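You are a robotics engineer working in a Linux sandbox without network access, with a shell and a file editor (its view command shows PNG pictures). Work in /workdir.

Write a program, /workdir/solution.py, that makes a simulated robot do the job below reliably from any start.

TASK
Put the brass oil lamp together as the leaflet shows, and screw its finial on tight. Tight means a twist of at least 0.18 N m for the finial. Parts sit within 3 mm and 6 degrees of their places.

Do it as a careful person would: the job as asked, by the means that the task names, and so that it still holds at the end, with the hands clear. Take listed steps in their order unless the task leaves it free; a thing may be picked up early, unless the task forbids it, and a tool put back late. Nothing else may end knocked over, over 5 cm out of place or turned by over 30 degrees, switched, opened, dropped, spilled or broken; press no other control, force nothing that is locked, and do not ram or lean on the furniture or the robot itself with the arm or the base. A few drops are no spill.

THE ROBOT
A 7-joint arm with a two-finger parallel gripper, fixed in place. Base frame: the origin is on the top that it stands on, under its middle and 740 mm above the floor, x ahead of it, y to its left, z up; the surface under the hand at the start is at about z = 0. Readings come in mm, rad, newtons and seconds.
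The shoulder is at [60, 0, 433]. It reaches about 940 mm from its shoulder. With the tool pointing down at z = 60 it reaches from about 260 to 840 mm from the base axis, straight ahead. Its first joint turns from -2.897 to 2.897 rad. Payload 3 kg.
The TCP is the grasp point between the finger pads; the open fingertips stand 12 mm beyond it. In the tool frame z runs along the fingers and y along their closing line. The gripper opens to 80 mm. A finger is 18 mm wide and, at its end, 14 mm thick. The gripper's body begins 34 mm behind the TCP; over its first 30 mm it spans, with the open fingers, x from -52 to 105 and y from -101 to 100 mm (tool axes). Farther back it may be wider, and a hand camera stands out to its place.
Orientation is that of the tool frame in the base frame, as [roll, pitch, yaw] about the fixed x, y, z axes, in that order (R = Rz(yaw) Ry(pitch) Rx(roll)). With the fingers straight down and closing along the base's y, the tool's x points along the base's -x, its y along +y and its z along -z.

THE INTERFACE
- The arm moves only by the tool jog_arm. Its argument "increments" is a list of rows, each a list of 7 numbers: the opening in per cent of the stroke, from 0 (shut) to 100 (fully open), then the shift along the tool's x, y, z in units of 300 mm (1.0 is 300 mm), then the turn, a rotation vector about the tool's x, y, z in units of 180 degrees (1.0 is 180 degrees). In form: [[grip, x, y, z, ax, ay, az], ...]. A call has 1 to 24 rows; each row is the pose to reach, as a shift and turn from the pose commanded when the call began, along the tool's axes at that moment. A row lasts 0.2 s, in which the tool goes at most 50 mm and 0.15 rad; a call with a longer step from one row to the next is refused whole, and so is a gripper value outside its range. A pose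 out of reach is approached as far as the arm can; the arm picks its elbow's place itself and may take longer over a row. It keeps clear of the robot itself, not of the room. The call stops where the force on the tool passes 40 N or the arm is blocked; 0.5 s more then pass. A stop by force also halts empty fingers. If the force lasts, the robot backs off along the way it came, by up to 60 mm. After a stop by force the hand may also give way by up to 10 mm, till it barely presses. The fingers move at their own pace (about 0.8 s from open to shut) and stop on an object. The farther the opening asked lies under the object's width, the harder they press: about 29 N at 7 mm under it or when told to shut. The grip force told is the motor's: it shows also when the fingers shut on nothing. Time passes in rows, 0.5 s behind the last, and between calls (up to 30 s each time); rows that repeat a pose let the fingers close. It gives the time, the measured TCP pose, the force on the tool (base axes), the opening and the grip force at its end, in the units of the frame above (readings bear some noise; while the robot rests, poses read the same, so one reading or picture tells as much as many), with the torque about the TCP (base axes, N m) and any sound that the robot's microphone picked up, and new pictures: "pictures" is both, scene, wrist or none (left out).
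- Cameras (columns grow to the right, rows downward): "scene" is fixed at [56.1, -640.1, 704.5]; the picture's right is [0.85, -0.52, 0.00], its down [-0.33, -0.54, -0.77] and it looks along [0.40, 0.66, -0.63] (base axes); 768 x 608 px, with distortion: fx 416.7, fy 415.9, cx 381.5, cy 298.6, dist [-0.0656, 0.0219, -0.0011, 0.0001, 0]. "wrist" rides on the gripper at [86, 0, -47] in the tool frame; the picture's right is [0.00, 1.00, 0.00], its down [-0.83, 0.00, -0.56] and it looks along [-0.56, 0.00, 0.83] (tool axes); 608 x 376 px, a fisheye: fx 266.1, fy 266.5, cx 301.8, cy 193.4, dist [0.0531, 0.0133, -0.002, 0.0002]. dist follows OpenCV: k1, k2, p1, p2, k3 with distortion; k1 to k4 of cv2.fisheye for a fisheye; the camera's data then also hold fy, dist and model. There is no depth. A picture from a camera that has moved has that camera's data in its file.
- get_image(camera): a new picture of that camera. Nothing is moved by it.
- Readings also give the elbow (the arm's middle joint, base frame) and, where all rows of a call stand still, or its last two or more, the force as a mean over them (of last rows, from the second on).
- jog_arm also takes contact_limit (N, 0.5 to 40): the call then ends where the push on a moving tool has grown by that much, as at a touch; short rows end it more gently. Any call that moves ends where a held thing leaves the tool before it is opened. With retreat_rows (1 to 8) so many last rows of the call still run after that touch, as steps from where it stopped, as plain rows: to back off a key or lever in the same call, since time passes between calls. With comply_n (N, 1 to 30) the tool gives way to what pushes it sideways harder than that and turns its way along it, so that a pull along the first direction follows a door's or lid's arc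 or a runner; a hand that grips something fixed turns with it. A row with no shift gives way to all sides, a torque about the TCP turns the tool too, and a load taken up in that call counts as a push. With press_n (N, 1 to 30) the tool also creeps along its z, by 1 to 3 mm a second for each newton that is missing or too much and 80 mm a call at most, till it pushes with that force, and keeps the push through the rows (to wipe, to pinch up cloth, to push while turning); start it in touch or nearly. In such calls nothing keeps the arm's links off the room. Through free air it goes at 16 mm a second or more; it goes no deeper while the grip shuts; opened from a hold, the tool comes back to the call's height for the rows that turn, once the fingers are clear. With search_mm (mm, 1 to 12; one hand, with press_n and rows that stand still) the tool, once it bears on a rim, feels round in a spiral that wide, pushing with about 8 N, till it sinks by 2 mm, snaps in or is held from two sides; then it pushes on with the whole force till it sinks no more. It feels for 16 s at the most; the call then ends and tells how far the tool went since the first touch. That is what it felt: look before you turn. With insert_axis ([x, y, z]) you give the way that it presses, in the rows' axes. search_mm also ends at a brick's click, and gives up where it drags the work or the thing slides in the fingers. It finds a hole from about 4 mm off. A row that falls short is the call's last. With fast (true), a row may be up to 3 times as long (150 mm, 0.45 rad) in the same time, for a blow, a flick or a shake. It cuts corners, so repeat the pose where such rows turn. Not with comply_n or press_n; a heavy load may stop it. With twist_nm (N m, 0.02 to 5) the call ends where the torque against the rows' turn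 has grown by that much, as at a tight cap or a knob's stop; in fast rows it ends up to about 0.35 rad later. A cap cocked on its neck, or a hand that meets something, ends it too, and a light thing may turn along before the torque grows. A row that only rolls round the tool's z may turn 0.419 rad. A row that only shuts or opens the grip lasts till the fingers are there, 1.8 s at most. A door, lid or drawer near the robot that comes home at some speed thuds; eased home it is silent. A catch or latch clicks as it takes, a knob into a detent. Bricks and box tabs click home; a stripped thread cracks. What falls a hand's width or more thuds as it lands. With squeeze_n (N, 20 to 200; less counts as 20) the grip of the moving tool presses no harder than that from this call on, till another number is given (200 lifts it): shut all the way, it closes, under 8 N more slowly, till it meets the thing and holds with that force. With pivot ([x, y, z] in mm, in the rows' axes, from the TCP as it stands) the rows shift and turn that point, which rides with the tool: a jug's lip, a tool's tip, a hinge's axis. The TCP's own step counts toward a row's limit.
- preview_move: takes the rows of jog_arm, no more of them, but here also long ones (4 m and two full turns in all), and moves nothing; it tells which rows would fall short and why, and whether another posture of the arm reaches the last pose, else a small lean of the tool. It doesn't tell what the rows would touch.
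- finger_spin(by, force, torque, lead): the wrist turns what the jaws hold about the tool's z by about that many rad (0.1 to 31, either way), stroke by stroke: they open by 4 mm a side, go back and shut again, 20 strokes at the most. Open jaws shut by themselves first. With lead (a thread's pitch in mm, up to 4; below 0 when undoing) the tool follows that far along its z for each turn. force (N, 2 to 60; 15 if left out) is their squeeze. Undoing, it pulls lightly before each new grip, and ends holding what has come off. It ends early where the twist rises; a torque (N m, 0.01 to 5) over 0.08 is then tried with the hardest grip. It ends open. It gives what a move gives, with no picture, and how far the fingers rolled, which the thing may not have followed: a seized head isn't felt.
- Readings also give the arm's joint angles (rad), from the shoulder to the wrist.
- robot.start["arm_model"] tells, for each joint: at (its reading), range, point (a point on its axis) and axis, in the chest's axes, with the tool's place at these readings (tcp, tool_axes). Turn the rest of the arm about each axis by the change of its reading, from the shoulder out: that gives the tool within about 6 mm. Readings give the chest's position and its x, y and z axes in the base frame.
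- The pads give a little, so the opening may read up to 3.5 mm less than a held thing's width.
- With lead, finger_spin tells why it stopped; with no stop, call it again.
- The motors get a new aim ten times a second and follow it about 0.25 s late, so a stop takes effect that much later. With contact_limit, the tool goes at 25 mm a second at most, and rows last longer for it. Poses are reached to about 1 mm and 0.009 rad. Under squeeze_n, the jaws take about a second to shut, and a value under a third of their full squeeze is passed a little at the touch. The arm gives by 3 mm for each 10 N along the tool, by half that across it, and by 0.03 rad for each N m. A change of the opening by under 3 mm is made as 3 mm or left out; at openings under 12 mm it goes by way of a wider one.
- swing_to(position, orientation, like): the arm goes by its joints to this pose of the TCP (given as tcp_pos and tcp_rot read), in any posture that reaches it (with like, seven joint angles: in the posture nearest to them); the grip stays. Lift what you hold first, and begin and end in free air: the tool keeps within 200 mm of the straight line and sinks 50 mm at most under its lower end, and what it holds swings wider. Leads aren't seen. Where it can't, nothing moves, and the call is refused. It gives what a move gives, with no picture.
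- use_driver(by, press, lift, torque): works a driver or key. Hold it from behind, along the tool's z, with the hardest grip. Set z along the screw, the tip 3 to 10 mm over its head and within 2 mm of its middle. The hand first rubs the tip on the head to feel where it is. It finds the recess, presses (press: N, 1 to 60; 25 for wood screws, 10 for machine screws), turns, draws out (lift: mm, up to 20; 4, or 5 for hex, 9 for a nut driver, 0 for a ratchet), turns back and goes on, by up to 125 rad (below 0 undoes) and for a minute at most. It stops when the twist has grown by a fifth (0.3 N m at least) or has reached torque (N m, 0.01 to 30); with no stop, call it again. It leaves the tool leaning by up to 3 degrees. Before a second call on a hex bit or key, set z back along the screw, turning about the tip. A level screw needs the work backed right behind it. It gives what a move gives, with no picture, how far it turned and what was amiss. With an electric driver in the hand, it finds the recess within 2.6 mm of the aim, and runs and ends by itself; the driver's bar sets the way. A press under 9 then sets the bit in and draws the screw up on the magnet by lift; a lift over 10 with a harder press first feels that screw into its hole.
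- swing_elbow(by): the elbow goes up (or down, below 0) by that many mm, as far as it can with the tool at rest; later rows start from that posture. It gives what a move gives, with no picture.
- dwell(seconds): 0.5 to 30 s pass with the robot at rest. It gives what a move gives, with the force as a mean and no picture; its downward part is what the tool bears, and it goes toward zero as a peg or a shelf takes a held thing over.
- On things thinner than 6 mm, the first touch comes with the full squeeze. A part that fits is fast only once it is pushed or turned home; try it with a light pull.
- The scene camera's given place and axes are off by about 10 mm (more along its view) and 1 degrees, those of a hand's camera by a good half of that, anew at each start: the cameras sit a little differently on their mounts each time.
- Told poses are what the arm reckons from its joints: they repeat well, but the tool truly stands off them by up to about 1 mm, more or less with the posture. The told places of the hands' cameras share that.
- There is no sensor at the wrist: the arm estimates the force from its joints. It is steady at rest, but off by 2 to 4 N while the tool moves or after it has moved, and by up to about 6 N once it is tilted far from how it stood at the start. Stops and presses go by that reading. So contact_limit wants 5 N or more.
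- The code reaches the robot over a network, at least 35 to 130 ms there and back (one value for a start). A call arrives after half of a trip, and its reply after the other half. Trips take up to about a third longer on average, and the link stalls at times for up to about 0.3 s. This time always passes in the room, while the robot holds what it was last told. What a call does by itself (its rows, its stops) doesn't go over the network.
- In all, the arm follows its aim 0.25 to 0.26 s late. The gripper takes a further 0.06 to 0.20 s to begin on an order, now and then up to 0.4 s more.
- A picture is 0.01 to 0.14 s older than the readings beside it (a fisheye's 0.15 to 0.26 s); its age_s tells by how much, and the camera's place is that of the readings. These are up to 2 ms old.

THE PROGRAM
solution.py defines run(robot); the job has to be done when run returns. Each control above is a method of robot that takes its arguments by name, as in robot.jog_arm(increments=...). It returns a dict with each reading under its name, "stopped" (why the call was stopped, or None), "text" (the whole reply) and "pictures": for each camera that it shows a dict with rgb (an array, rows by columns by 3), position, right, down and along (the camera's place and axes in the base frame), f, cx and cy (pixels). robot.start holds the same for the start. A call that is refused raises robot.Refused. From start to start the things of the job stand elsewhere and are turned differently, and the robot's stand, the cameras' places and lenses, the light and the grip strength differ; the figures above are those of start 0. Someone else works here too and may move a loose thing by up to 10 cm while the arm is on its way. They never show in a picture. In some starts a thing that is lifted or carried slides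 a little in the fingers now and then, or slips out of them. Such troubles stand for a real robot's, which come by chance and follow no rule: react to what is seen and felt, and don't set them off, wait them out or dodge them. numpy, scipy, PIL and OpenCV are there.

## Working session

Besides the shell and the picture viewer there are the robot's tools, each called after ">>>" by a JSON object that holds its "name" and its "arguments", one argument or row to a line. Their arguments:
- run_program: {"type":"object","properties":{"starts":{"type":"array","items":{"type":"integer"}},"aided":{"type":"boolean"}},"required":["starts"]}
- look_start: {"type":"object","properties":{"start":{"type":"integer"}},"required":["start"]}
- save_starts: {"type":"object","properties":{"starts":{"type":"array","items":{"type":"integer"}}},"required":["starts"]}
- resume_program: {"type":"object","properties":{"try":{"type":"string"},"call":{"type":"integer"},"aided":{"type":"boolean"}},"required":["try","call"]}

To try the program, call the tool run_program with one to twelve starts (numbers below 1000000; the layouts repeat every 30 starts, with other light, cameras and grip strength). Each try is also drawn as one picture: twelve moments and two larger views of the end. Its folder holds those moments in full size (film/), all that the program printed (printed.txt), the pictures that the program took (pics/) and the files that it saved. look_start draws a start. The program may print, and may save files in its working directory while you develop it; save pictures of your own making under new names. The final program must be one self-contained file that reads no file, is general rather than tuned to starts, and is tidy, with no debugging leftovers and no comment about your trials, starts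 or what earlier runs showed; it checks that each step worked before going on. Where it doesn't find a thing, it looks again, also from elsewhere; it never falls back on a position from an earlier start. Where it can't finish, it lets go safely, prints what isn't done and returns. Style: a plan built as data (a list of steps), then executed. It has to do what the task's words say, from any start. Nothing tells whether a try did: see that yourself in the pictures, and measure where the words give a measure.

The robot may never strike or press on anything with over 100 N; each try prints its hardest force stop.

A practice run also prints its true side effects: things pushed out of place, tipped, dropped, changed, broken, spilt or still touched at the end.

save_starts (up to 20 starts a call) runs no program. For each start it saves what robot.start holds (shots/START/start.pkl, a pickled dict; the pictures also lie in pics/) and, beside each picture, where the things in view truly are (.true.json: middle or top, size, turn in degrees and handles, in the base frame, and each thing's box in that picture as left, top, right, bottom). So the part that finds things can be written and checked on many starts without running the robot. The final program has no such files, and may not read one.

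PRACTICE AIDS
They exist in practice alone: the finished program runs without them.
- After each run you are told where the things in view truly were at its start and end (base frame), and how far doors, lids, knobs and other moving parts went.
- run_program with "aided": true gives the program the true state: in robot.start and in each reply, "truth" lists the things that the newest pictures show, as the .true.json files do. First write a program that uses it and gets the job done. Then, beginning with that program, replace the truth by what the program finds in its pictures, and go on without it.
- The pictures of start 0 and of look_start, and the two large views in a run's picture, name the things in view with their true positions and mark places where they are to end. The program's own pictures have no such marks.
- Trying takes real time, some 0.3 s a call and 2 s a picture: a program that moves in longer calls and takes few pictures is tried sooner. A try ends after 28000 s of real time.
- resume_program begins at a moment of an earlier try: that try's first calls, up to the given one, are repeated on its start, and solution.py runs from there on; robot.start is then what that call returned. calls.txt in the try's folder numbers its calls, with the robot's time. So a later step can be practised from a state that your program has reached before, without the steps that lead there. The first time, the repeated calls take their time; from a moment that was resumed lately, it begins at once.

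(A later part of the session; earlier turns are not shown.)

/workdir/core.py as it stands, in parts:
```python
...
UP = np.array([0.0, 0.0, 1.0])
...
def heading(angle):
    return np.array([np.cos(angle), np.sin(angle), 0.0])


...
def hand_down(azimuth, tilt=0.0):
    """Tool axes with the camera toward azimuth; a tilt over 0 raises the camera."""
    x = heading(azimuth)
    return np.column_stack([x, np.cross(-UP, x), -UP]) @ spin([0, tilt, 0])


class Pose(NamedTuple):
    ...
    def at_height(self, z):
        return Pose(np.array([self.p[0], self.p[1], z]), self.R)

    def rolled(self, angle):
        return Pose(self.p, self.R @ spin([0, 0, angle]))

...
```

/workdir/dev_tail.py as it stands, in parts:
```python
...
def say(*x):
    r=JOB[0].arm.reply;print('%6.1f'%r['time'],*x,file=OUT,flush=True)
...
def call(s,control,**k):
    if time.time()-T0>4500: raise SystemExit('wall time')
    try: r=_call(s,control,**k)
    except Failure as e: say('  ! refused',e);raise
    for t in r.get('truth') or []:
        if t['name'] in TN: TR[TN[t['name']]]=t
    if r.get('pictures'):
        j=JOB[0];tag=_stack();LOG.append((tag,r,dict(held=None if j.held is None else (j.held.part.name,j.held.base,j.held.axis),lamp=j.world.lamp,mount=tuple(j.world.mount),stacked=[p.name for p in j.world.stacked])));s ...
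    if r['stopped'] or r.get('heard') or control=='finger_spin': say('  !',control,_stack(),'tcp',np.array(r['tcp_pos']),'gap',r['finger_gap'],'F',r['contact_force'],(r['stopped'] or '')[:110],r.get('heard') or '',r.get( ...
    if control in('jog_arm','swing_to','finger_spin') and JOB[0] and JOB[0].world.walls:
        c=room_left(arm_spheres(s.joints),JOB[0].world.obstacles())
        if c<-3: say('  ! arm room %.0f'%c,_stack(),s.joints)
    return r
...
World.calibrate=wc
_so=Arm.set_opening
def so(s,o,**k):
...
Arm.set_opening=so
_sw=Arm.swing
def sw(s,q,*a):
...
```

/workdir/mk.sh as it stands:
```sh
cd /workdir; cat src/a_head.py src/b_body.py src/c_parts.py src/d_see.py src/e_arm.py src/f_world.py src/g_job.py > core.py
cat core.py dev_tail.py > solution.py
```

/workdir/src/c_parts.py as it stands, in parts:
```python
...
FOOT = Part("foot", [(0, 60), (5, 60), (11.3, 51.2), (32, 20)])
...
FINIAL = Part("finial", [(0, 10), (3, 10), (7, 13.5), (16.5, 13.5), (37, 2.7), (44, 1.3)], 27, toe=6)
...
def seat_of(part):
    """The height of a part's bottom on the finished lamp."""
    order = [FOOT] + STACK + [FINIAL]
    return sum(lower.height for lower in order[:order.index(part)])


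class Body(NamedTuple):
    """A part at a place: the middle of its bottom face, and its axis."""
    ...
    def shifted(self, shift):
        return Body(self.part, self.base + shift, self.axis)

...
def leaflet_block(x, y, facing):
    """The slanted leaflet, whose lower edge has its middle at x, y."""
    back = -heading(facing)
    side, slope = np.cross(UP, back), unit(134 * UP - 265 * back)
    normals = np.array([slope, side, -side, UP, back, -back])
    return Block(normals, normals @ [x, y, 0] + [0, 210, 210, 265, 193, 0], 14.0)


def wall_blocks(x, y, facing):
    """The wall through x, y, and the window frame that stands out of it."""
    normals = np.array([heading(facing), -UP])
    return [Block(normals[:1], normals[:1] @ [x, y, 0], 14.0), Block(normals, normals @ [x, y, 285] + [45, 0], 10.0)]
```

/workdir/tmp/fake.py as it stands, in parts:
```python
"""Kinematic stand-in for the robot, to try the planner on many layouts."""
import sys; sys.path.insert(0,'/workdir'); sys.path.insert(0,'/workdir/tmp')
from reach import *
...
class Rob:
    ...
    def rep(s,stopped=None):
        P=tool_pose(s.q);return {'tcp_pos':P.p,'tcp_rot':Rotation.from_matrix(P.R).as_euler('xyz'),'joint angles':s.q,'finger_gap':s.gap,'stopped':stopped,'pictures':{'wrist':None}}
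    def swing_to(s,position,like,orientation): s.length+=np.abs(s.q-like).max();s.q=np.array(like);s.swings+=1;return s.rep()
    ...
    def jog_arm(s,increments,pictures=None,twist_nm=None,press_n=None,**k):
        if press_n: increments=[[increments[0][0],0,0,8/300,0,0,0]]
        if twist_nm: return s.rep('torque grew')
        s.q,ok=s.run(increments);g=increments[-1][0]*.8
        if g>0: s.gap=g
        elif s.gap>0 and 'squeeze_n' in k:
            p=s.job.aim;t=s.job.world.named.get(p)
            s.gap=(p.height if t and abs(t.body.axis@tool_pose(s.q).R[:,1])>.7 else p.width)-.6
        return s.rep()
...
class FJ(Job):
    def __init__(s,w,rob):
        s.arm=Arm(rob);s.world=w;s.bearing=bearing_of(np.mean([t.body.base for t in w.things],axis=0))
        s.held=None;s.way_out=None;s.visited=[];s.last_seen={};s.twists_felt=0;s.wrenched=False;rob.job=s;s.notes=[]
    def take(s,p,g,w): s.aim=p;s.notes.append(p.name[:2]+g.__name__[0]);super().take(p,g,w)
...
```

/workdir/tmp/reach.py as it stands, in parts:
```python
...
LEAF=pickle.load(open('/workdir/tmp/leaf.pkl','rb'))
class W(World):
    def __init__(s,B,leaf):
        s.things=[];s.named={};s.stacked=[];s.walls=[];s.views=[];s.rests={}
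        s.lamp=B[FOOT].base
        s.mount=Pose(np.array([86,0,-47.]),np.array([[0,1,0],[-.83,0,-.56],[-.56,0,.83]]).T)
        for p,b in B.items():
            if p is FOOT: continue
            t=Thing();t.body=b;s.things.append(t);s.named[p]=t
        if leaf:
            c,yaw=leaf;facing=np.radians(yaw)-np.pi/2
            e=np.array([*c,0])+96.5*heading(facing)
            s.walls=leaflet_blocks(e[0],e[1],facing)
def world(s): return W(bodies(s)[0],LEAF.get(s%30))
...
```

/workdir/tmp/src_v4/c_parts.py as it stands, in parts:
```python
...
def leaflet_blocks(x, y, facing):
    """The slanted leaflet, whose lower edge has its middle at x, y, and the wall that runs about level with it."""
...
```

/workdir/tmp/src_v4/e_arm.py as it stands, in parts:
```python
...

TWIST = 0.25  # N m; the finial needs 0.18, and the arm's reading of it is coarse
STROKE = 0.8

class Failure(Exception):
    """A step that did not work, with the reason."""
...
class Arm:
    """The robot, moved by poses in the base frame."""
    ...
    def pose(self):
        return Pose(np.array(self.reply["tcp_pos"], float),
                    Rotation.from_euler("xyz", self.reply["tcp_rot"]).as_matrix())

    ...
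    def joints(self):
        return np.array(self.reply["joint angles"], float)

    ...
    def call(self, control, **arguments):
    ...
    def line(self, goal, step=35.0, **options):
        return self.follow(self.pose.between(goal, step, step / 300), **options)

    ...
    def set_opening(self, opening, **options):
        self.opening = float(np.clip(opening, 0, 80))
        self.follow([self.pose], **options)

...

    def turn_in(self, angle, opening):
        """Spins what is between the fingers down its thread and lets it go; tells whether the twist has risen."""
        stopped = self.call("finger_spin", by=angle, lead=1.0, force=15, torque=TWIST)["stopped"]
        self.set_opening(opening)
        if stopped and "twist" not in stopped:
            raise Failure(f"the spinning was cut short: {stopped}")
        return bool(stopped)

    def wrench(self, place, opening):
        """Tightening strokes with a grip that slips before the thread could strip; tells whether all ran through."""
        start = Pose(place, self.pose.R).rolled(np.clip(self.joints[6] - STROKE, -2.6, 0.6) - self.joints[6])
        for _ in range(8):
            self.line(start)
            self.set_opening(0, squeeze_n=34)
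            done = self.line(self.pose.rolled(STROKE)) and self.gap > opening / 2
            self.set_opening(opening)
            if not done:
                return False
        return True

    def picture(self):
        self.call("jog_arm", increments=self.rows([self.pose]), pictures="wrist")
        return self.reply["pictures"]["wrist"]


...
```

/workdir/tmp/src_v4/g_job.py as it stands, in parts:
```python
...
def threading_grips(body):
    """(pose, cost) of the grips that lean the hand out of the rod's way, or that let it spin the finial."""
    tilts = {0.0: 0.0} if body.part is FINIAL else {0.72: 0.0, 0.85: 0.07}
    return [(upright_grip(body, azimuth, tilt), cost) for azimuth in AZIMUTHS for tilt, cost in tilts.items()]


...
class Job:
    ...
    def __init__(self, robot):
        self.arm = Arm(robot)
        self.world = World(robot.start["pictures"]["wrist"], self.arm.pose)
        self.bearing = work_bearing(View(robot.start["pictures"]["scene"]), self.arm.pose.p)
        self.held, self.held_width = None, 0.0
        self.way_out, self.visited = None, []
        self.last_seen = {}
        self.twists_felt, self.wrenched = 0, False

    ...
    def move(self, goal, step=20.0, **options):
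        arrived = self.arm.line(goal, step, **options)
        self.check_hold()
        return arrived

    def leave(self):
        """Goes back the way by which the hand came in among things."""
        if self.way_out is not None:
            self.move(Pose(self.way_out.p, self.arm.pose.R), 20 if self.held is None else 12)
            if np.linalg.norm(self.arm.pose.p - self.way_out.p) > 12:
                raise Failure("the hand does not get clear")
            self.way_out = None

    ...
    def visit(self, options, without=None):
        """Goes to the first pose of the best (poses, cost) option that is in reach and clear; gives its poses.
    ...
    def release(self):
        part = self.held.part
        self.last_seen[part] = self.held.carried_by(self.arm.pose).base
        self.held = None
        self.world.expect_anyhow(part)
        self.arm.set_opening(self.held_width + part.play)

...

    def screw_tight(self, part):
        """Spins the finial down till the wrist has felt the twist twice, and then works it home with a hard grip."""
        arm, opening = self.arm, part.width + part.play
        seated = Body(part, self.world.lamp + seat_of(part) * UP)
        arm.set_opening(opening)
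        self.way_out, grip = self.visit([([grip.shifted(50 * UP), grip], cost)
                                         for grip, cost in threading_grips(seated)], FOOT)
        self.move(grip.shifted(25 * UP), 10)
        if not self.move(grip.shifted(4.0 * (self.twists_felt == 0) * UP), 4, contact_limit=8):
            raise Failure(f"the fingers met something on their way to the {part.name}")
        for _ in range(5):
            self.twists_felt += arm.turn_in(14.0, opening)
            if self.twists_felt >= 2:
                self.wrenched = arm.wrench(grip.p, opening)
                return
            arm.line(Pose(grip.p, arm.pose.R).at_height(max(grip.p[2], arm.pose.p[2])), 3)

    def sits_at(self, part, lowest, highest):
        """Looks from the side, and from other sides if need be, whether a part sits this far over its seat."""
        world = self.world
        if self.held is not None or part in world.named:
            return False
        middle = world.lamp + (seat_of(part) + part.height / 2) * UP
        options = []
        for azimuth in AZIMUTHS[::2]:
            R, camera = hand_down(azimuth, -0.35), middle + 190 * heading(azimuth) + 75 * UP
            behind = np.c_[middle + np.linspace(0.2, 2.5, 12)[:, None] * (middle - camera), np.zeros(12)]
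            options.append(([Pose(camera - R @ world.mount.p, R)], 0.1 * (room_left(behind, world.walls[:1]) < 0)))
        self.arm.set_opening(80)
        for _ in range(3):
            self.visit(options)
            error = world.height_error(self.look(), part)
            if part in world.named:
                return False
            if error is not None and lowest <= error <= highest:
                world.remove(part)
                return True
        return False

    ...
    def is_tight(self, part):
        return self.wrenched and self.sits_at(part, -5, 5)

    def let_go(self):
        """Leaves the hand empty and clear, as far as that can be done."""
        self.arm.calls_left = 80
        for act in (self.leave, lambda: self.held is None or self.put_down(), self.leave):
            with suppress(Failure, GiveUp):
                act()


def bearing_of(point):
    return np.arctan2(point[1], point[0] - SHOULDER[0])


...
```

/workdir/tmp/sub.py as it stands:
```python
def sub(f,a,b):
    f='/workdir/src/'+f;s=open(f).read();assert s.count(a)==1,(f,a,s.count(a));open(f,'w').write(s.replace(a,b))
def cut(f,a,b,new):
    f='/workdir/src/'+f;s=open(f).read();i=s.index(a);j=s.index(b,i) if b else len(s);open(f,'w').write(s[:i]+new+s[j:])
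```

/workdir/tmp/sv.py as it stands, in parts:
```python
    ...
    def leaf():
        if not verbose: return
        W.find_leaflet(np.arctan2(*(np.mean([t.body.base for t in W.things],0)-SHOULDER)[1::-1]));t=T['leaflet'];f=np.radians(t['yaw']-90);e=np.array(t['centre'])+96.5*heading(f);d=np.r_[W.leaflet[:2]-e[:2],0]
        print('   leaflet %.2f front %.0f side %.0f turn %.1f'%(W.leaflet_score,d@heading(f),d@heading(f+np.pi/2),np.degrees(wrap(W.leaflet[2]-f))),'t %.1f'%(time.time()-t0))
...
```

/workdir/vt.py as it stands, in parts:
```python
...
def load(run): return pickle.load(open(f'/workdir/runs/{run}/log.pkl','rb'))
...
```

```bash
cd /workdir; cat > tmp/e2.py <<'E'
import sys; sys.path.insert(0,'/workdir/tmp')
from sub import *
sub('c_parts.py','normals @ [x, y, 285] + [45, 0], 10.0)','normals @ [x, y, 310] + [50, 0], 12.0)')
cut('e_arm.py','    def turn_in(','    def picture(','''    def turn_in(self, angle, opening):
        """Spins what is between the fingers down its thread, by this angle or till it turns hard, and lets it go."""
        stopped = self.call("finger_spin", by=angle, lead=1.0, force=15, torque=TIGHT)["stopped"]
        self.set_opening(opening)
        if stopped and "twist" not in stopped and "too hard" not in stopped:
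            raise Failure(f"the spinning was cut short: {stopped}")

    def wrench(self, place, opening):
        """One short stroke with a grip that slips before the thread could strip; gives the twist at its end."""
        upright = Pose(place, hand_down(np.arctan2(self.pose.R[1, 0], self.pose.R[0, 0])))
        self.line(upright.rolled(np.clip(self.joints[6] - STROKE, -2.6, 0.6) - self.joints[6]))
        self.set_opening(0, squeeze_n=34)
        self.line(self.pose.rolled(STROKE))
        loaded = self.reply["moment"][2]
        self.set_opening(opening)
        return loaded - self.reply["moment"][2]

''')
sub('e_arm.py','TWIST = 0.25  # N m; the finial needs 0.18, and the arm\'s reading of it is coarse\nSTROKE = 0.8','TIGHT = 0.25  # N m; the finial needs 0.18, and the arm\'s reading of it is coarse\nSTROKE = 0.5  # rad')
cut('g_job.py','    def screw_tight(','    def sits_at(','''    def screw_tight(self, part):
        """Spins the finial down its thread, and after each run tries it with a stroke that measures the twist."""
        arm, opening = self.arm, part.width + part.play
        if self.twist >= TIGHT:
            return
        arm.set_opening(opening)
        grips = threading_grips(Body(part, self.world.lamp + seat_of(part) * UP))
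        self.way_out, grip = self.visit([([grip.shifted(50 * UP), grip], cost) for grip, cost in grips], FOOT)
        self.move(grip.shifted(25 * UP), 10)
        if not self.move(grip.shifted(3 * UP), 4, contact_limit=8):
            raise Failure(f"the fingers met something on their way to the {part.name}")
        for _ in range(5):
            if self.twist < TIGHT / 2:
                arm.turn_in(14.0, opening)
            self.twist = arm.wrench(grip.p + UP, opening)
            if self.twist >= TIGHT:
                return

''')
sub('g_job.py','self.twists_felt, self.wrenched = 0, False','self.twist = 0.0')
sub('g_job.py','return self.wrenched and self.sits_at','return self.twist >= TIGHT and self.sits_at')
cut('g_job.py','    def let_go(','def bearing_of(','''    def lower_and_release(self):
        self.way_out = self.way_out or self.arm.pose
        self.move(self.arm.pose.at_height(0), 5, contact_limit=8)
        self.release()

    def let_go(self):
        """Leaves the hand empty and clear, as far as that can be done."""
        self.arm.calls_left = 80
        for set_down in (self.put_down, self.lower_and_release):
            with suppress(Failure, GiveUp):
                if self.held is not None:
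                    set_down()
        with suppress(Failure, GiveUp):
            self.leave()


''')
E
python3 tmp/e2.py
python3 - <<'E'
s=open('/workdir/dev_tail.py').read()
i=s.index('_so=Arm.set_opening');j=s.index('_sw=Arm.swing')
s=s[:i]+'''_wr=Arm.wrench
def wr(s,*a):
    def yaw():
        if TR: s.picture()
        return (TR[FINIAL]['yaw'],TR[FOOT]['yaw']) if FINIAL in TR else ''
    y=yaw();M.clear();r=_wr(s,*a);m=list(M);say('  wrench %.3f'%r,y,yaw(),m,'q7 %.1f'%s.joints[6]);return r
Arm.wrench=wr
'''+s[j:]
s=s.replace("    for t in r.get('truth') or []:","    if 'moment' in r: M.append((r['moment'][2],round(r['finger_force'])))\n    for t in r.get('truth') or []:").replace('LOG=[];','LOG=[];M=[];')
open('/workdir/dev_tail.py','w').write(s)
s=open('/workdir/tmp/reach.py').read()
s=s.replace("s.walls=leaflet_blocks(e[0],e[1],facing)","""w=leaf[2] if len(leaf)>2 else (*(e-225*heading(facing))[:2],facing)
            s.walls=[leaflet_block(e[0],e[1],facing),*wall_blocks(*w)]""").replace("c,yaw=leaf;","c,yaw=leaf[:2];").replace("class W(World)","for n,w in pickle.load(open('/workdir/tmp/walls.pkl','rb')).items(): LEAF[n]=(*LEAF[n],w)\nclass W(World)")
open('/workdir/tmp/reach.py','w').write(s)
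s=open('/workdir/tmp/fake.py').read()
s=s.replace("s.twists_felt=0;s.wrenched=False","s.twist=0.0").replace("'stopped':stopped,","'stopped':stopped,'moment':[0,0,0.4*(s.gap<30)],")
s=s.replace("p=s.job.aim;t=","p=s.job.aim;t=")
open('/workdir/tmp/fake.py','w').write(s)
E
sh mk.sh; OMP_NUM_THREADS=1 timeout 570 python3 tmp/fake.py $(seq 0 29)
```

```text
0 ok fim swings 41 len 55 24s 
1 ok fim fim swings 45 len 66 27s 
2 ok fim swings 45 len 68 20s 
3 ok fim swings 44 len 63 19s 
4 ok fim swings 50 len 54 14s 
5 ok fim swings 42 len 55 21s 
6 ok fim fie fim swings 49 len 61 18s 
7 ok fim swings 47 len 66 14s 
8 ok fim swings 54 len 52 16s 
9 ok fim fim swings 49 len 52 26s 
10 ok fim swings 64 len 43 18s 
11 ok fim fim swings 51 len 61 16s 
12 ok fim swings 51 len 55 17s 
13 ok fim fim swings 48 len 58 18s 
14 ok fim swings 68 len 46 15s 
15 ok fim swings 46 len 49 15s 
16 ok fim swings 45 len 50 20s 
17 ok fim fim swings 53 len 65 22s 
18 ok dim fim swings 48 len 48 24s 
19 ok fim swings 53 len 49 32s 
20 ok fim swings 53 len 48 20s 
21 ok fim swings 44 len 51 14s 
22 ok fim fie fim swings 56 len 51 43s 
23 ok fim fim swings 58 len 71 35s 
24 ok fim swings 56 len 54 36s 
25 ok fim swings 45 len 53 25s 
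26 ok fim fim swings 43 len 66 27s 
27 ok fim swings 48 len 58 36s 
28 ok fim swings 44 len 52 30s 
29 ok fim swings 51 len 54 44s 
```

>>> {"name": "run_program", "arguments": {
  "starts": [15,17,19,20,23,25,27,28,26,18,6,22],
  "aided": true
}}

```text
start 15: the program ran to its end; ended at 726 s after 280 calls; force stops 0; side effects: none; picture: runs/033_start15/film.png
truly, at the start (base frame, mm): lamp foot middle [527.0, 131.0, 103.0], turned 48.0 degrees; bell piece middle [297.0, 161.0, 9.0], turned -139.0 degrees; vase piece middle [592.0, 248.0, 15.0], turned 121.0 degrees; disc piece middle [217.0, -110.0, 6.0], turned -4.0 degrees; spool piece middle [477.0, 41.0, 12.0], turned 169.0 degrees; large oil dish middle [412.0, -54.0, 13.0], turned 130.0 degrees; ball piece middle [412.0, 76.0, 10.0], turned 124.0 degrees; small oil dish middle [691.0, 233.0, 11.0], turned 37.0 degrees; cone piece middle [325.0, -115.0, 6.0], turned 151.0 degrees; finial middle [753.0, 309.0, 14.0], turned -62.0 degrees; leaflet middle [735.0, -20.0, 133.0], turned -132.0 degrees
truly, at the end (base frame, mm): lamp foot middle [527.0, 131.0, 103.0], turned 48.0 degrees; bell piece middle [526.0, 131.0, 41.0], turned -158.0 degrees; vase piece middle [526.0, 131.0, 65.0], turned 71.0 degrees; disc piece middle [526.0, 131.0, 86.0], turned 46.0 degrees; large oil dish middle [526.0, 131.0, 129.0], turned 120.0 degrees; ball piece middle [527.0, 131.0, 152.0], turned -176.0 degrees; small oil dish middle [527.0, 131.0, 173.0], turned -23.0 degrees; cone piece middle [527.0, 131.0, 190.0], turned -180.0 degrees; finial middle [527.0, 131.0, 218.0], turned -15.0 degrees; leaflet middle [735.0, -20.0, 133.0], turned -132.0 degrees
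The lamp is put together and its finial is tight.

start 17: the program ran to its end; ended at 748 s after 304 calls; force stops 0; side effects: none; picture: runs/033_start17/film.png
truly, at the start (base frame, mm): lamp foot middle [408.0, -19.0, 103.0], turned 139.0 degrees; bell piece middle [203.0, -44.0, 9.0], turned -164.0 degrees; vase piece middle [669.0, 350.0, 15.0], turned -80.0 degrees; disc piece middle [265.0, 129.0, 6.0], turned 102.0 degrees; spool piece middle [352.0, 72.0, 12.0], turned 137.0 degrees; large oil dish middle [327.0, -147.0, 13.0], turned 118.0 degrees; ball piece middle [397.0, 182.0, 10.0], turned -48.0 degrees; small oil dish middle [682.0, 81.0, 11.0], turned -117.0 degrees; cone piece middle [245.0, -282.0, 6.0], turned -61.0 degrees; finial middle [587.0, 16.0, 14.0], turned -97.0 degrees
truly, at the end (base frame, mm): lamp foot middle [408.0, -19.0, 103.0], turned 139.0 degrees; bell piece middle [408.0, -18.0, 41.0], turned -154.0 degrees; vase piece middle [409.0, -19.0, 65.0], turned 150.0 degrees; disc piece middle [408.0, -18.0, 86.0], turned 21.0 degrees; spool piece middle [408.0, -19.0, 104.0], turned 87.0 degrees; large oil dish middle [408.0, -19.0, 129.0], turned 138.0 degrees; ball piece middle [408.0, -19.0, 152.0], turned -148.0 degrees; small oil dish middle [409.0, -19.0, 173.0], turned 156.0 degrees; cone piece middle [408.0, -19.0, 190.0], turned 18.0 degrees; finial middle [408.0, -19.0, 218.0], turned -134.0 degrees; leaflet middle [562.0, -234.0, 133.0], turned -132.0 degrees
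The lamp is put together and its finial is tight.

start 19: the program ran to its end; ended at 937 s after 359 calls; force stops 0; side effects: none; picture: runs/033_start19/film.png
truly, at the start (base frame, mm): lamp foot middle [280.0, 494.0, 103.0], turned -138.0 degrees; bell piece middle [190.0, 368.0, 9.0], turned -107.0 degrees; vase piece middle [7.0, 757.0, 15.0], turned 130.0 degrees; disc piece middle [68.0, 460.0, 6.0], turned 21.0 degrees; spool piece middle [49.0, 565.0, 12.0], turned -86.0 degrees; large oil dish middle [301.0, 270.0, 13.0], turned 89.0 degrees; ball piece middle [112.0, 576.0, 10.0], turned -112.0 degrees; small oil dish middle [222.0, 773.0, 11.0], turned 31.0 degrees; cone piece middle [453.0, 230.0, 6.0], turned 106.0 degrees; finial middle [155.0, 468.0, 14.0], turned -85.0 degrees; leaflet middle [511.0, 545.0, 133.0], turned -89.0 degrees
truly, at the end (base frame, mm): lamp foot middle [279.0, 494.0, 103.0], turned -141.0 degrees; bell piece middle [279.0, 494.0, 41.0], turned -138.0 degrees; vase piece middle [279.0, 494.0, 65.0], turned 17.0 degrees; disc piece middle [280.0, 494.0, 86.0], turned -29.0 degrees; large oil dish middle [279.0, 494.0, 129.0], turned 71.0 degrees; ball piece middle [280.0, 494.0, 152.0], turned -156.0 degrees; small oil dish middle [279.0, 494.0, 173.0], turned -79.0 degrees; cone piece middle [279.0, 494.0, 190.0], turned -158.0 degrees; finial middle [279.0, 494.0, 218.0], turned -81.0 degrees; leaflet middle [511.0, 545.0, 133.0], turned -89.0 degrees
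The lamp is put together and its finial is tight.

start 20: the program ran to its end; ended at 1387 s after 476 calls; force stops 0; side effects: none; picture: runs/033_start20/film.png
truly, at the start (base frame, mm): lamp foot middle [497.0, 265.0, 103.0], turned 86.0 degrees; bell piece middle [338.0, 32.0, 9.0], turned -116.0 degrees; vase piece middle [660.0, 232.0, 15.0], turned 125.0 degrees; disc piece middle [470.0, -182.0, 6.0], turned 145.0 degrees; spool piece middle [363.0, 219.0, 12.0], turned -15.0 degrees; large oil dish middle [480.0, -21.0, 13.0], turned 167.0 degrees; ball piece middle [579.0, 386.0, 10.0], turned 64.0 degrees; small oil dish middle [701.0, 155.0, 11.0], turned 45.0 degrees; cone piece middle [391.0, -167.0, 6.0], turned -173.0 degrees; finial middle [577.0, 125.0, 14.0], turned 48.0 degrees
truly, at the end (base frame, mm): lamp foot middle [496.0, 260.0, 103.0], turned 49.0 degrees; bell piece middle [496.0, 260.0, 41.0], turned -129.0 degrees; vase piece middle [497.0, 261.0, 65.0], turned 67.0 degrees; disc piece middle [496.0, 260.0, 86.0], turned -144.0 degrees; large oil dish middle [497.0, 260.0, 129.0], turned 109.0 degrees; ball piece middle [497.0, 261.0, 152.0], turned -24.0 degrees; small oil dish middle [497.0, 260.0, 173.0], turned -54.0 degrees; cone piece middle [497.0, 260.0, 190.0], turned 29.0 degrees; finial middle [496.0, 260.0, 218.0], turned -132.0 degrees; leaflet middle [723.0, -67.0, 133.0], turned -129.0 degrees
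put the cone on the rod: the cone slipped out of the fingers
The lamp is put together and its finial is tight.

start 23: the program ran to its end; ended at 864 s after 360 calls; force stops 0; side effects: none; picture: runs/033_start23/film.png
truly, at the start (base frame, mm): lamp foot middle [453.0, 41.0, 103.0], turned 153.0 degrees; bell piece middle [258.0, -19.0, 9.0], turned -111.0 degrees; vase piece middle [635.0, 340.0, 15.0], turned 139.0 degrees; disc piece middle [388.0, -310.0, 6.0], turned 168.0 degrees; spool piece middle [456.0, 213.0, 12.0], turned 5.0 degrees; large oil dish middle [379.0, -103.0, 13.0], turned -132.0 degrees; ball piece middle [447.0, 374.0, 10.0], turned 80.0 degrees; small oil dish middle [595.0, 165.0, 11.0], turned 166.0 degrees; cone piece middle [327.0, -184.0, 6.0], turned -104.0 degrees; finial middle [760.0, 190.0, 14.0], turned -106.0 degrees; leaflet middle [649.0, -94.0, 133.0], turned -132.0 degrees
truly, at the end (base frame, mm): lamp foot middle [453.0, 40.0, 103.0], turned 152.0 degrees; bell piece middle [452.0, 40.0, 41.0], turned -101.0 degrees; vase piece middle [453.0, 41.0, 65.0], turned 57.0 degrees; disc piece middle [453.0, 41.0, 86.0], turned -93.0 degrees; spool piece middle [453.0, 40.0, 104.0], turned -76.0 degrees; large oil dish middle [453.0, 40.0, 129.0], turned 176.0 degrees; ball piece middle [453.0, 41.0, 152.0], turned -24.0 degrees; small oil dish middle [453.0, 40.0, 173.0], turned 95.0 degrees; cone piece middle [453.0, 40.0, 190.0], turned -25.0 degrees; finial middle [453.0, 40.0, 218.0], turned -160.0 degrees; leaflet middle [649.0, -94.0, 133.0], turned -132.0 degrees
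The lamp is put together and its finial is tight.

start 25: the program ran to its end; ended at 1170 s after 486 calls; force stops 0; side effects: none; picture: runs/033_start25/film.png
truly, at the start (base frame, mm): lamp foot middle [473.0, 133.0, 103.0], turned 47.0 degrees; bell piece middle [204.0, -92.0, 9.0], turned -155.0 degrees; vase piece middle [432.0, 0.0, 15.0], turned -123.0 degrees; disc piece middle [210.0, -210.0, 6.0], turned 40.0 degrees; spool piece middle [272.0, 61.0, 12.0], turned 143.0 degrees; large oil dish middle [326.0, -133.0, 13.0], turned -42.0 degrees; ball piece middle [602.0, 85.0, 10.0], turned 46.0 degrees; small oil dish middle [621.0, 361.0, 11.0], turned 9.0 degrees; cone piece middle [345.0, 18.0, 6.0], turned 109.0 degrees; finial middle [713.0, 71.0, 14.0], turned -92.0 degrees; leaflet middle [549.0, -243.0, 133.0], turned -138.0 degrees
truly, at the end (base frame, mm): lamp foot middle [469.0, 135.0, 103.0], turned 38.0 degrees; bell piece middle [469.0, 135.0, 41.0], turned -114.0 degrees; vase piece middle [469.0, 135.0, 65.0], turned -114.0 degrees; disc piece middle [469.0, 135.0, 86.0], turned 70.0 degrees; large oil dish middle [469.0, 135.0, 129.0], turned -22.0 degrees; small oil dish middle [469.0, 135.0, 173.0], turned -82.0 degrees; cone piece middle [469.0, 134.0, 190.0], turned 139.0 degrees; finial middle [469.0, 135.0, 218.0], turned -6.0 degrees; leaflet middle [549.0, -243.0, 133.0], turned -138.0 degrees
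Stopped, as it did not work in 6 attempts. Not done: screw the finial tight

start 27: the program ran to its end; ended at 1164 s after 493 calls; force stops 1, the hardest at 40 N; side effects: none; picture: runs/033_start27/film.png
truly, at the start (base frame, mm): lamp foot middle [428.0, 4.0, 103.0], turned 32.0 degrees; bell piece middle [257.0, -66.0, 9.0], turned -113.0 degrees; vase piece middle [750.0, 323.0, 15.0], turned -137.0 degrees; disc piece middle [336.0, 98.0, 6.0], turned 93.0 degrees; spool piece middle [664.0, 124.0, 12.0], turned 17.0 degrees; large oil dish middle [321.0, -191.0, 13.0], turned -123.0 degrees; ball piece middle [649.0, 258.0, 10.0], turned 158.0 degrees; small oil dish middle [504.0, 165.0, 11.0], turned -85.0 degrees; cone piece middle [305.0, -358.0, 6.0], turned -62.0 degrees; finial middle [399.0, 232.0, 14.0], turned 161.0 degrees
truly, at the end (base frame, mm): lamp foot middle [427.0, 8.0, 103.0], turned 24.0 degrees; bell piece middle [427.0, 8.0, 41.0], turned -102.0 degrees; vase piece middle [427.0, 8.0, 65.0], turned 78.0 degrees; disc piece middle [427.0, 8.0, 86.0], turned 54.0 degrees; large oil dish middle [427.0, 8.0, 129.0], turned -33.0 degrees; ball piece middle [427.0, 8.0, 152.0], turned 58.0 degrees; small oil dish middle [427.0, 8.0, 173.0], turned 175.0 degrees; cone piece middle [426.0, 8.0, 190.0], turned 57.0 degrees; finial middle [427.0, 8.0, 218.0], turned 160.0 degrees; leaflet middle [622.0, -152.0, 133.0], turned -133.0 degrees
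put the cone on the rod: the arm does not get where it should
Stopped, as it did not work in 6 attempts. Not done: screw the finial tight

start 28: the program ran to its end; ended at 1359 s after 474 calls; force stops 0; side effects: none; picture: runs/033_start28/film.png
truly, at the start (base frame, mm): lamp foot middle [385.0, 224.0, 103.0], turned -40.0 degrees; bell piece middle [314.0, 121.0, 9.0], turned -99.0 degrees; vase piece middle [647.0, 204.0, 15.0], turned -111.0 degrees; disc piece middle [176.0, 50.0, 6.0], turned -103.0 degrees; spool piece middle [505.0, 32.0, 12.0], turned 87.0 degrees; large oil dish middle [336.0, -86.0, 13.0], turned 75.0 degrees; ball piece middle [500.0, 315.0, 10.0], turned 53.0 degrees; small oil dish middle [738.0, 280.0, 11.0], turned 4.0 degrees; cone piece middle [416.0, 61.0, 6.0], turned -92.0 degrees; finial middle [470.0, 119.0, 14.0], turned 31.0 degrees
truly, at the end (base frame, mm): lamp foot middle [391.0, 228.0, 103.0], turned -116.0 degrees; bell piece middle [391.0, 228.0, 41.0], turned -125.0 degrees; vase piece middle [391.0, 227.0, 65.0], turned 143.0 degrees; disc piece middle [392.0, 228.0, 86.0], turned -170.0 degrees; spool piece middle [391.0, 227.0, 104.0], turned -29.0 degrees; large oil dish middle [391.0, 228.0, 129.0], turned 39.0 degrees; ball piece middle [391.0, 227.0, 152.0], turned -85.0 degrees; small oil dish middle [391.0, 228.0, 173.0], turned -154.0 degrees; cone piece middle [391.0, 228.0, 190.0], turned -154.0 degrees; finial middle [391.0, 228.0, 218.0], turned 170.0 degrees; leaflet middle [705.0, -10.0, 133.0], turned -136.0 degrees
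screw the finial tight: the spinning was cut short: the grip shut on nothing
Stopped, as it did not work in 6 attempts. Not done: screw the finial tight

start 26: the program ran to its end; ended at 946 s after 382 calls; force stops 0; side effects: none; picture: runs/033_start26/film.png
truly, at the start (base frame, mm): lamp foot middle [164.0, 304.0, 103.0], turned -31.0 degrees; bell piece middle [171.0, 142.0, 9.0], turned -97.0 degrees; vase piece middle [354.0, 480.0, 15.0], turned -164.0 degrees; disc piece middle [338.0, 51.0, 6.0], turned -92.0 degrees; spool piece middle [42.0, 466.0, 12.0], turned -81.0 degrees; large oil dish middle [345.0, 160.0, 13.0], turned -24.0 degrees; ball piece middle [216.0, 425.0, 10.0], turned -71.0 degrees; small oil dish middle [378.0, 366.0, 11.0], turned -4.0 degrees; cone piece middle [427.0, -47.0, 6.0], turned -32.0 degrees; finial middle [121.0, 443.0, 14.0], turned -138.0 degrees
truly, at the end (base frame, mm): lamp foot middle [164.0, 304.0, 103.0], turned -33.0 degrees; bell piece middle [164.0, 304.0, 41.0], turned -49.0 degrees; vase piece middle [164.0, 303.0, 65.0], turned 124.0 degrees; disc piece middle [164.0, 304.0, 86.0], turned 6.0 degrees; large oil dish middle [164.0, 304.0, 129.0], turned -27.0 degrees; ball piece middle [164.0, 304.0, 152.0], turned -124.0 degrees; small oil dish middle [165.0, 304.0, 173.0], turned -66.0 degrees; cone piece middle [165.0, 303.0, 190.0], turned 5.0 degrees; finial middle [164.0, 304.0, 218.0], turned -46.0 degrees; leaflet middle [556.0, 317.0, 133.0], turned -96.0 degrees
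The lamp is put together and its finial is tight.

start 18: the program ran to its end; ended at 1070 s after 415 calls; force stops 0; side effects: none; picture: runs/033_start18/film.png
truly, at the start (base frame, mm): lamp foot middle [198.0, 421.0, 103.0], turned -14.0 degrees; bell piece middle [372.0, 228.0, 9.0], turned -114.0 degrees; vase piece middle [440.0, 646.0, 15.0], turned 100.0 degrees; disc piece middle [260.0, -15.0, 6.0], turned -29.0 degrees; spool piece middle [452.0, 456.0, 12.0], turned 154.0 degrees; large oil dish middle [285.0, 123.0, 13.0], turned 155.0 degrees; ball piece middle [398.0, 533.0, 10.0], turned -45.0 degrees; small oil dish middle [368.0, 381.0, 11.0], turned 154.0 degrees; cone piece middle [263.0, 262.0, 6.0], turned 116.0 degrees; finial middle [476.0, 373.0, 14.0], turned -114.0 degrees
truly, at the end (base frame, mm): lamp foot middle [198.0, 420.0, 103.0], turned -19.0 degrees; bell piece middle [198.0, 420.0, 41.0], turned -118.0 degrees; vase piece middle [198.0, 420.0, 65.0], turned -66.0 degrees; disc piece middle [198.0, 419.0, 86.0], turned 146.0 degrees; large oil dish middle [198.0, 420.0, 129.0], turned 180.0 degrees; ball piece middle [198.0, 420.0, 152.0], turned -81.0 degrees; small oil dish middle [198.0, 420.0, 173.0], turned 148.0 degrees; cone piece middle [198.0, 420.0, 190.0], turned 140.0 degrees; finial middle [198.0, 420.0, 218.0], turned 32.0 degrees
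The lamp is put together and its finial is tight.

start 6: the program ran to its end; ended at 888 s after 344 calls; force stops 0; side effects: none; picture: runs/033_start6/film.png
truly, at the start (base frame, mm): lamp foot middle [448.0, -29.0, 103.0], turned 43.0 degrees; bell piece middle [340.0, 5.0, 9.0], turned -141.0 degrees; vase piece middle [519.0, 110.0, 15.0], turned 100.0 degrees; disc piece middle [243.0, -1.0, 6.0], turned 2.0 degrees; spool piece middle [371.0, -108.0, 12.0], turned 53.0 degrees; large oil dish middle [286.0, -187.0, 13.0], turned -137.0 degrees; ball piece middle [602.0, 70.0, 10.0], turned 50.0 degrees; small oil dish middle [356.0, 157.0, 11.0], turned 149.0 degrees; cone piece middle [217.0, -303.0, 6.0], turned 62.0 degrees; finial middle [676.0, 73.0, 14.0], turned 49.0 degrees; leaflet middle [654.0, -156.0, 133.0], turned -133.0 degrees
truly, at the end (base frame, mm): lamp foot middle [448.0, -30.0, 103.0], turned 43.0 degrees; bell piece middle [448.0, -29.0, 41.0], turned 158.0 degrees; vase piece middle [448.0, -30.0, 65.0], turned 99.0 degrees; disc piece middle [448.0, -30.0, 86.0], turned 21.0 degrees; large oil dish middle [448.0, -30.0, 129.0], turned -119.0 degrees; ball piece middle [448.0, -29.0, 152.0], turned -22.0 degrees; small oil dish middle [448.0, -29.0, 173.0], turned 88.0 degrees; cone piece middle [448.0, -30.0, 190.0], turned 69.0 degrees; finial middle [448.0, -30.0, 218.0], turned -159.0 degrees; leaflet middle [654.0, -156.0, 133.0], turned -133.0 degrees
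put the vase on the rod: the vase slipped out of the fingers
The lamp is put together and its finial is tight.

start 22: the program ran to its end; ended at 727 s after 305 calls; force stops 0; side effects: none; picture: runs/033_start22/film.png
truly, at the start (base frame, mm): lamp foot middle [13.0, 663.0, 103.0], turned 165.0 degrees; bell piece middle [120.0, 255.0, 9.0], turned -113.0 degrees; vase piece middle [192.0, 502.0, 15.0], turned -163.0 degrees; disc piece middle [107.0, 426.0, 6.0], turned 124.0 degrees; spool piece middle [263.0, 638.0, 12.0], turned -178.0 degrees; large oil dish middle [230.0, 367.0, 13.0], turned -110.0 degrees; ball piece middle [294.0, 747.0, 10.0], turned 19.0 degrees; small oil dish middle [155.0, 660.0, 11.0], turned 133.0 degrees; cone piece middle [7.0, 370.0, 6.0], turned -146.0 degrees; finial middle [446.0, 615.0, 14.0], turned -165.0 degrees
truly, at the end (base frame, mm): lamp foot middle [50.0, 710.0, 103.0], turned 156.0 degrees; bell piece middle [49.0, 710.0, 41.0], turned 154.0 degrees; vase piece middle [49.0, 710.0, 65.0], turned 133.0 degrees; disc piece middle [49.0, 710.0, 86.0], turned 49.0 degrees; large oil dish middle [49.0, 710.0, 129.0], turned -153.0 degrees; ball piece middle [49.0, 710.0, 152.0], turned 83.0 degrees; small oil dish middle [49.0, 710.0, 173.0], turned 149.0 degrees; cone piece middle [49.0, 710.0, 190.0], turned 140.0 degrees; finial middle [50.0, 710.0, 218.0], turned 119.0 degrees
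The lamp is put together and its finial is tight.
```

```bash
cd /workdir; for n in 15 17 19 20 23 25 27 28 26 18 6 22; do echo "== $n"; grep -a "finger_spin screw_tight\|  wrench" runs/033_start$n/trace.txt | head -9 | sed 's/! finger_spin screw_tight tcp//; s/the commanded pose.*//; s/gap.*F \[[^]]*\]//; s/), (/ | /g' | cut -c1-170; done
```

```text
== 15
 601.7    [526.8 130.7 214.3]    13.998
 611.0   wrench -0.030 (31.0, 48.0) (2.0, 48.0) [(-0.13, 0 | -0.11, 32 | 0.0, 32 | 0.03, 0)] q7 -0.8
 664.8    [527.4 130.8 209.9]    13.998
 673.6   wrench 0.000 (-80.0, 48.0) (-109.0, 48.0) [(-0.15, 0 | -0.16, 32 | -0.09, 32 | -0.09, 0)] q7 0.6
 708.5    [527.2 130.8 213.3]  the twist at the wrist rose to the torque asked for  3.595
 717.3   wrench 0.310 (8.0, 48.0) (-15.0, 48.0) [(-0.18, 0 | -0.2, 32 | 0.22, 32 | -0.09, 0)] q7 0.7
== 17
 628.7    [408.5 -19.9 214. ]    13.998
 638.0   wrench -0.030 (-150.0, 139.0) (-178.0, 139.0) [(0.04, 0 | 0.02, 31 | 0.05, 31 | 0.08, 0)] q7 1.1
 697.3    [408.3 -19.4 212.1]    13.998
 706.0   wrench -0.010 (101.0, 139.0) (73.0, 139.0) [(0.03, 0 | 0.03, 31 | 0.07, 31 | 0.08, 0)] q7 -0.5
 732.0    [408.9 -18.9 214.3]  the twist at the wrist rose to the torque asked for  2.985
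 740.6   wrench 0.260 (-112.0, 139.0) (-134.0, 139.0) [(0.03, 0 | 0.04, 31 | 0.42, 31 | 0.16, 0)] q7 -0.6
== 19
 630.6    [280.3 493.5 214.4]    13.998
 639.5   wrench -0.020 (-80.0, -138.0) (-109.0, -138.0) [(0.09, 0 | 0.08, 29 | -0.04, 30 | -0.02, 0)] q7 -0.4
 693.4    [279.9 494.  213.1]    13.998
 702.2   wrench -0.010 (173.0, -138.0) (144.0, -138.0) [(0.0, 0 | 0.01, 30 | 0.01, 30 | 0.02, 0)] q7 1.0
 728.9    [280.3 494.1 213.7]  the twist at the wrist rose to the torque asked for  2.601
 737.9   wrench 0.190 (-35.0, -138.0) (-58.0, -138.0) [(0.07, 0 | 0.08, 30 | 0.23, 30 | 0.04, 0)] q7 0.4
 746.4   wrench 0.050 (-58.0, -138.0) (-63.0, -138.0) [(0.04, 0 | 0.14, 30 | 0.15, 28 | 0.1, 0)] q7 0.4
 808.6    [280.6 494.  216.5]  the twist at the wrist rose to the torque asked for  5.69
 817.4   wrench 0.060 (-69.0, -139.0) (-72.0, -139.0) [(0.02, 0 | 0.03, 30 | 0.15, 31 | 0.09, 0)] q7 0.7
== 20
 722.4    [496.6 264.5 214.4]    13.998
 731.2   wrench 0.000 (-95.0, 86.0) (-124.0, 86.0) [(-0.01, 0 | -0.1, 28 | 0.01, 28 | 0.01, 0)] q7 -0.7
 783.5    [496.7 264.9 212.7]    13.998
 792.3   wrench 0.100 (153.0, 86.0) (124.0, 86.0) [(-0.06, 0 | -0.07, 28 | 0.05, 28 | -0.05, 0)] q7 0.7
 844.2    [496.3 264.8 215. ]  the twist at the wrist rose to the torque asked for  9.023
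 853.0   wrench -0.070 (-70.0, 85.0) (-74.0, 85.0) [(0.03, 0 | 0.02, 28 | -0.15, 28 | -0.08, 0)] q7 0.3
 917.2    [496.7 264.4 216.2]    13.998
 927.7   wrench 0.070 (-80.0, 83.0) (-80.0, 83.0) [(-0.04, 0 | -0.02, 28 | 0.06, 28 | -0.01, 0)] q7 1.1
 989.4    [496.3 265.  217. ]    11.694
== 23
 651.1    [452.7  40.2 213.8]    13.998
 659.8   wrench -0.030 (-170.0, 153.0) (161.0, 153.0) [(0.11, 0 | 0.08, 24 | 0.01, 24 | 0.04, 0)] q7 -1.1
 710.6    [452.8  40.5 213.1]    13.998
 719.1   wrench -0.020 (80.0, 153.0) (51.0, 153.0) [(0.16, 0 | 0.19, 24 | -0.04, 24 | -0.02, 0)] q7 0.4
 745.1    [452.7  40.5 214.2]  the twist at the wrist rose to the torque asked for  2.496
 753.8   wrench 0.110 (-124.0, 153.0) (-137.0, 153.0) [(0.02, 0 | 0.07, 24 | 0.01, 24 | -0.1, 0)] q7 -0.5
 765.9    [452.1  40.3 214.6]  the twist at the wrist rose to the torque asked for  0.035
 774.4   wrench 0.050 (-140.0, 153.0) (-156.0, 153.0) [(0.08, 0 | 0.08, 24 | 0.16, 24 | 0.11, 0)] q7 -0.4
 787.3    [452.2  40.5 214.8]  the twist at the wrist rose to the torque asked for  0.035
== 25
 590.0    [472.8 132.5 213.7]    13.998
 599.5   wrench -0.010 (23.0, 47.0) (-6.0, 47.0) [(0.07, 0 | 0.04, 24 | -0.11, 24 | -0.1, 0)] q7 -0.8
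 651.1    [473.1 132.3 212.6]    13.998
 659.9   wrench -0.020 (-88.0, 47.0) (-117.0, 47.0) [(-0.1, 0 | -0.11, 24 | -0.13, 24 | -0.11, 0)] q7 0.6
 685.4    [472.6 132.3 214.2]  it turns too hard, or the strokes slip, at about 0.23 N m  2.304
 694.6   wrench 0.240 (65.0, 47.0) (47.0, 47.0) [(0.07, 0 | 0.09, 24 | 0.18, 24 | -0.06, 0)] q7 -0.2
 702.9   wrench 0.130 (47.0, 47.0) (36.0, 47.0) [(-0.1, 0 | -0.17, 24 | 0.21, 24 | 0.08, 0)] q7 -0.2
 710.9   wrench 0.040 (36.0, 47.0) (33.0, 46.0) [(-0.11, 0 | 0.02, 24 | 0.01, 24 | -0.03, 0)] q7 -0.2
 763.9    [472.6 132.8 216.8]  the twist at the wrist rose to the torque asked for  3.142
== 27
 606.6    [428.5   4.3 215.2]    13.998
 615.3   wrench -0.010 (-179.0, 32.0) (152.0, 32.0) [(0.17, 0 | 0.18, 22 | 0.23, 22 | 0.24, 0)] q7 -1.3
 665.9    [428.7   4.3 211.7]    13.998
 674.4   wrench -0.030 (72.0, 32.0) (43.0, 32.0) [(0.08, 0 | 0.09, 22 | -0.01, 22 | 0.02, 0)] q7 0.1
 710.8    [428.3   4.9 214.3]  the twist at the wrist rose to the torque asked for  4.014
 719.7   wrench -0.020 (-169.0, 32.0) (-169.0, 32.0) [(0.07, 0 | -0.01, 22 | 0.12, 22 | 0.14, 0)] q7 1.1
 741.2    [428.6   4.6 215. ]  the twist at the wrist rose to the torque asked for  0.524
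 749.6   wrench 0.210 (-170.0, 32.0) (-171.0, 32.0) [(0.06, 0 | 0.03, 22 | 0.34, 22 | 0.13, 0)] q7 -1.4
 757.4   wrench 0.140 (-171.0, 32.0) (-172.0, 32.0) [(0.05, 0 | 0.1, 22 | 0.23, 22 | 0.09, 0)] q7 -1.4
== 28
 601.0    [384.8 224.6 214.8]    13.998
 609.7   wrench -0.050 (-116.0, -40.0) (-145.0, -40.0) [(-0.04, 0 | -0.07, 28 | 0.08, 27 | 0.13, 0)] q7 -1.1
 661.0    [383.9 224.1 213.8]    13.998
 670.0   wrench -0.030 (133.0, -40.0) (105.0, -40.0) [(0.05, 0 | 0.01, 27 | 0.05, 28 | 0.08, 0)] q7 0.3
 698.5    [384.1 224.2 213.2]  the twist at the wrist rose to the torque asked for  3.019
 707.6   wrench 0.170 (-71.0, -40.0) (-89.0, -41.0) [(-0.01, 0 | 0.02, 27 | 0.23, 27 | 0.06, 0)] q7 0.5
 715.3   wrench 0.160 (-89.0, -41.0) (-90.0, -41.0) [(-0.05, 0 | -0.03, 27 | 0.16, 27 | 0.0, 0)] q7 0.5
 722.9   wrench 0.230 (-90.0, -41.0) (-90.0, -41.0) [(-0.02, 0 | -0.07, 27 | 0.26, 26 | 0.03, 0)] q7 0.5
 738.3   wrench 0.130 (-90.0, -41.0) (-91.0, -41.0) [(0.07, 0 | 0.06, 27 | 0.12, 27 | -0.01, 0)] q7 0.4
== 26
 626.1    [164.3 304.3 214.6]    13.998
 634.6   wrench -0.020 (-60.0, -31.0) (-88.0, -31.0) [(0.05, 0 | 0.1, 21 | -0.01, 22 | 0.01, 0)] q7 1.0
 692.6    [164.2 304.4 212.5]    13.998
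 701.3   wrench -0.020 (-173.0, -31.0) (158.0, -31.0) [(0.01, 0 | 0.03, 21 | -0.13, 21 | -0.11, 0)] q7 -0.7
 718.0    [164.2 304.6 215.3]  it turns too hard, or the strokes slip, at about 0.24 N m  2.269
 727.7   wrench 0.110 (-17.0, -31.0) (-27.0, -31.0) [(-0.01, 0 | 0.03, 21 | 0.12, 21 | 0.01, 0)] q7 1.2
 739.2    [164.3 304.3 214.3]  the twist at the wrist rose to the torque asked for  0.035
 748.8   wrench 0.150 (-33.0, -31.0) (-34.0, -31.0) [(0.0, 0 | -0.03, 21 | 0.15, 21 | 0.0, 0)] q7 1.1
 756.8   wrench 0.160 (-34.0, -31.0) (-35.0, -31.0) [(0.03, 0 | 0.1, 21 | 0.07, 21 | -0.09, 0)] q7 1.1
== 18
 635.9    [197.9 420.9 214.4]    13.998
 645.0   wrench 0.050 (34.0, -14.0) (4.0, -14.0) [(-0.13, 0 | -0.1, 33 | -0.02, 32 | -0.07, 0)] q7 -0.8
 697.5    [198.4 420.6 213.3]    13.998
 706.4   wrench 0.030 (-78.0, -14.0) (-107.0, -14.0) [(0.01, 0 | -0.02, 32 | -0.07, 32 | -0.1, 0)] q7 0.6
 732.2    [198.4 420.7 214.2]  the twist at the wrist rose to the torque asked for  2.409
 741.1   wrench 0.200 (84.0, -14.0) (65.0, -14.0) [(-0.03, 0 | 0.03, 33 | 0.08, 32 | -0.12, 0)] q7 -0.3
 749.0   wrench 0.090 (65.0, -14.0) (55.0, -14.0) [(-0.07, 0 | -0.01, 33 | 0.11, 33 | 0.02, 0)] q7 -0.3
 780.0    [198.4 420.6 214.1]  the twist at the wrist rose to the torque asked for  3.665
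 789.0   wrench 0.020 (53.0, -14.0) (45.0, -15.0) [(0.0, 0 | 0.03, 34 | -0.11, 34 | -0.13, 0)] q7 -0.8
== 6
 675.8    [447.2 -29.2 214.4]    13.998
 686.0   wrench 0.120 (-180.0, 43.0) (152.0, 43.0) [(0.08, 0 | 0.1, 22 | 0.06, 22 | -0.06, 0)] q7 -1.1
 735.9    [446.9 -29.  211.6]    13.998
 744.4   wrench 0.000 (71.0, 43.0) (42.0, 43.0) [(-0.04, 0 | -0.01, 22 | -0.04, 22 | -0.04, 0)] q7 0.4
 779.7    [446.9 -29.1 214. ]  the twist at the wrist rose to the torque asked for  3.264
 788.2   wrench 0.060 (-150.0, 43.0) (-150.0, 43.0) [(-0.03, 0 | 0.03, 22 | 0.14, 22 | 0.08, 0)] q7 0.5
 871.7    [447.4 -29.1 213.8]  the twist at the wrist rose to the torque asked for  8.954
 880.3   wrench 0.310 (-159.0, 43.0) (-159.0, 43.0) [(-0.11, 0 | -0.12, 22 | 0.35, 22 | 0.04, 0)] q7 -0.6
== 22
 605.0    [ 47.  711.7 213.4]    13.998
 615.2   wrench 0.070 (104.0, 160.0) (76.0, 160.0) [(0.08, 0 | -0.04, 34 | 0.09, 34 | 0.02, 0)] q7 1.2
 676.0    [ 47.1 711.4 213.4]    13.998
 685.4   wrench 0.110 (-7.0, 160.0) (-35.0, 160.0) [(0.0, 0 | 0.02, 32 | 0.07, 32 | -0.04, 0)] q7 -0.4
 711.9    [ 47.  711.7 214.1]  the twist at the wrist rose to the torque asked for  2.688
 721.3   wrench 0.300 (141.0, 160.0) (119.0, 156.0) [(-0.03, 0 | -0.12, 33 | 0.29, 33 | -0.01, 0)] q7 -0.7
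```

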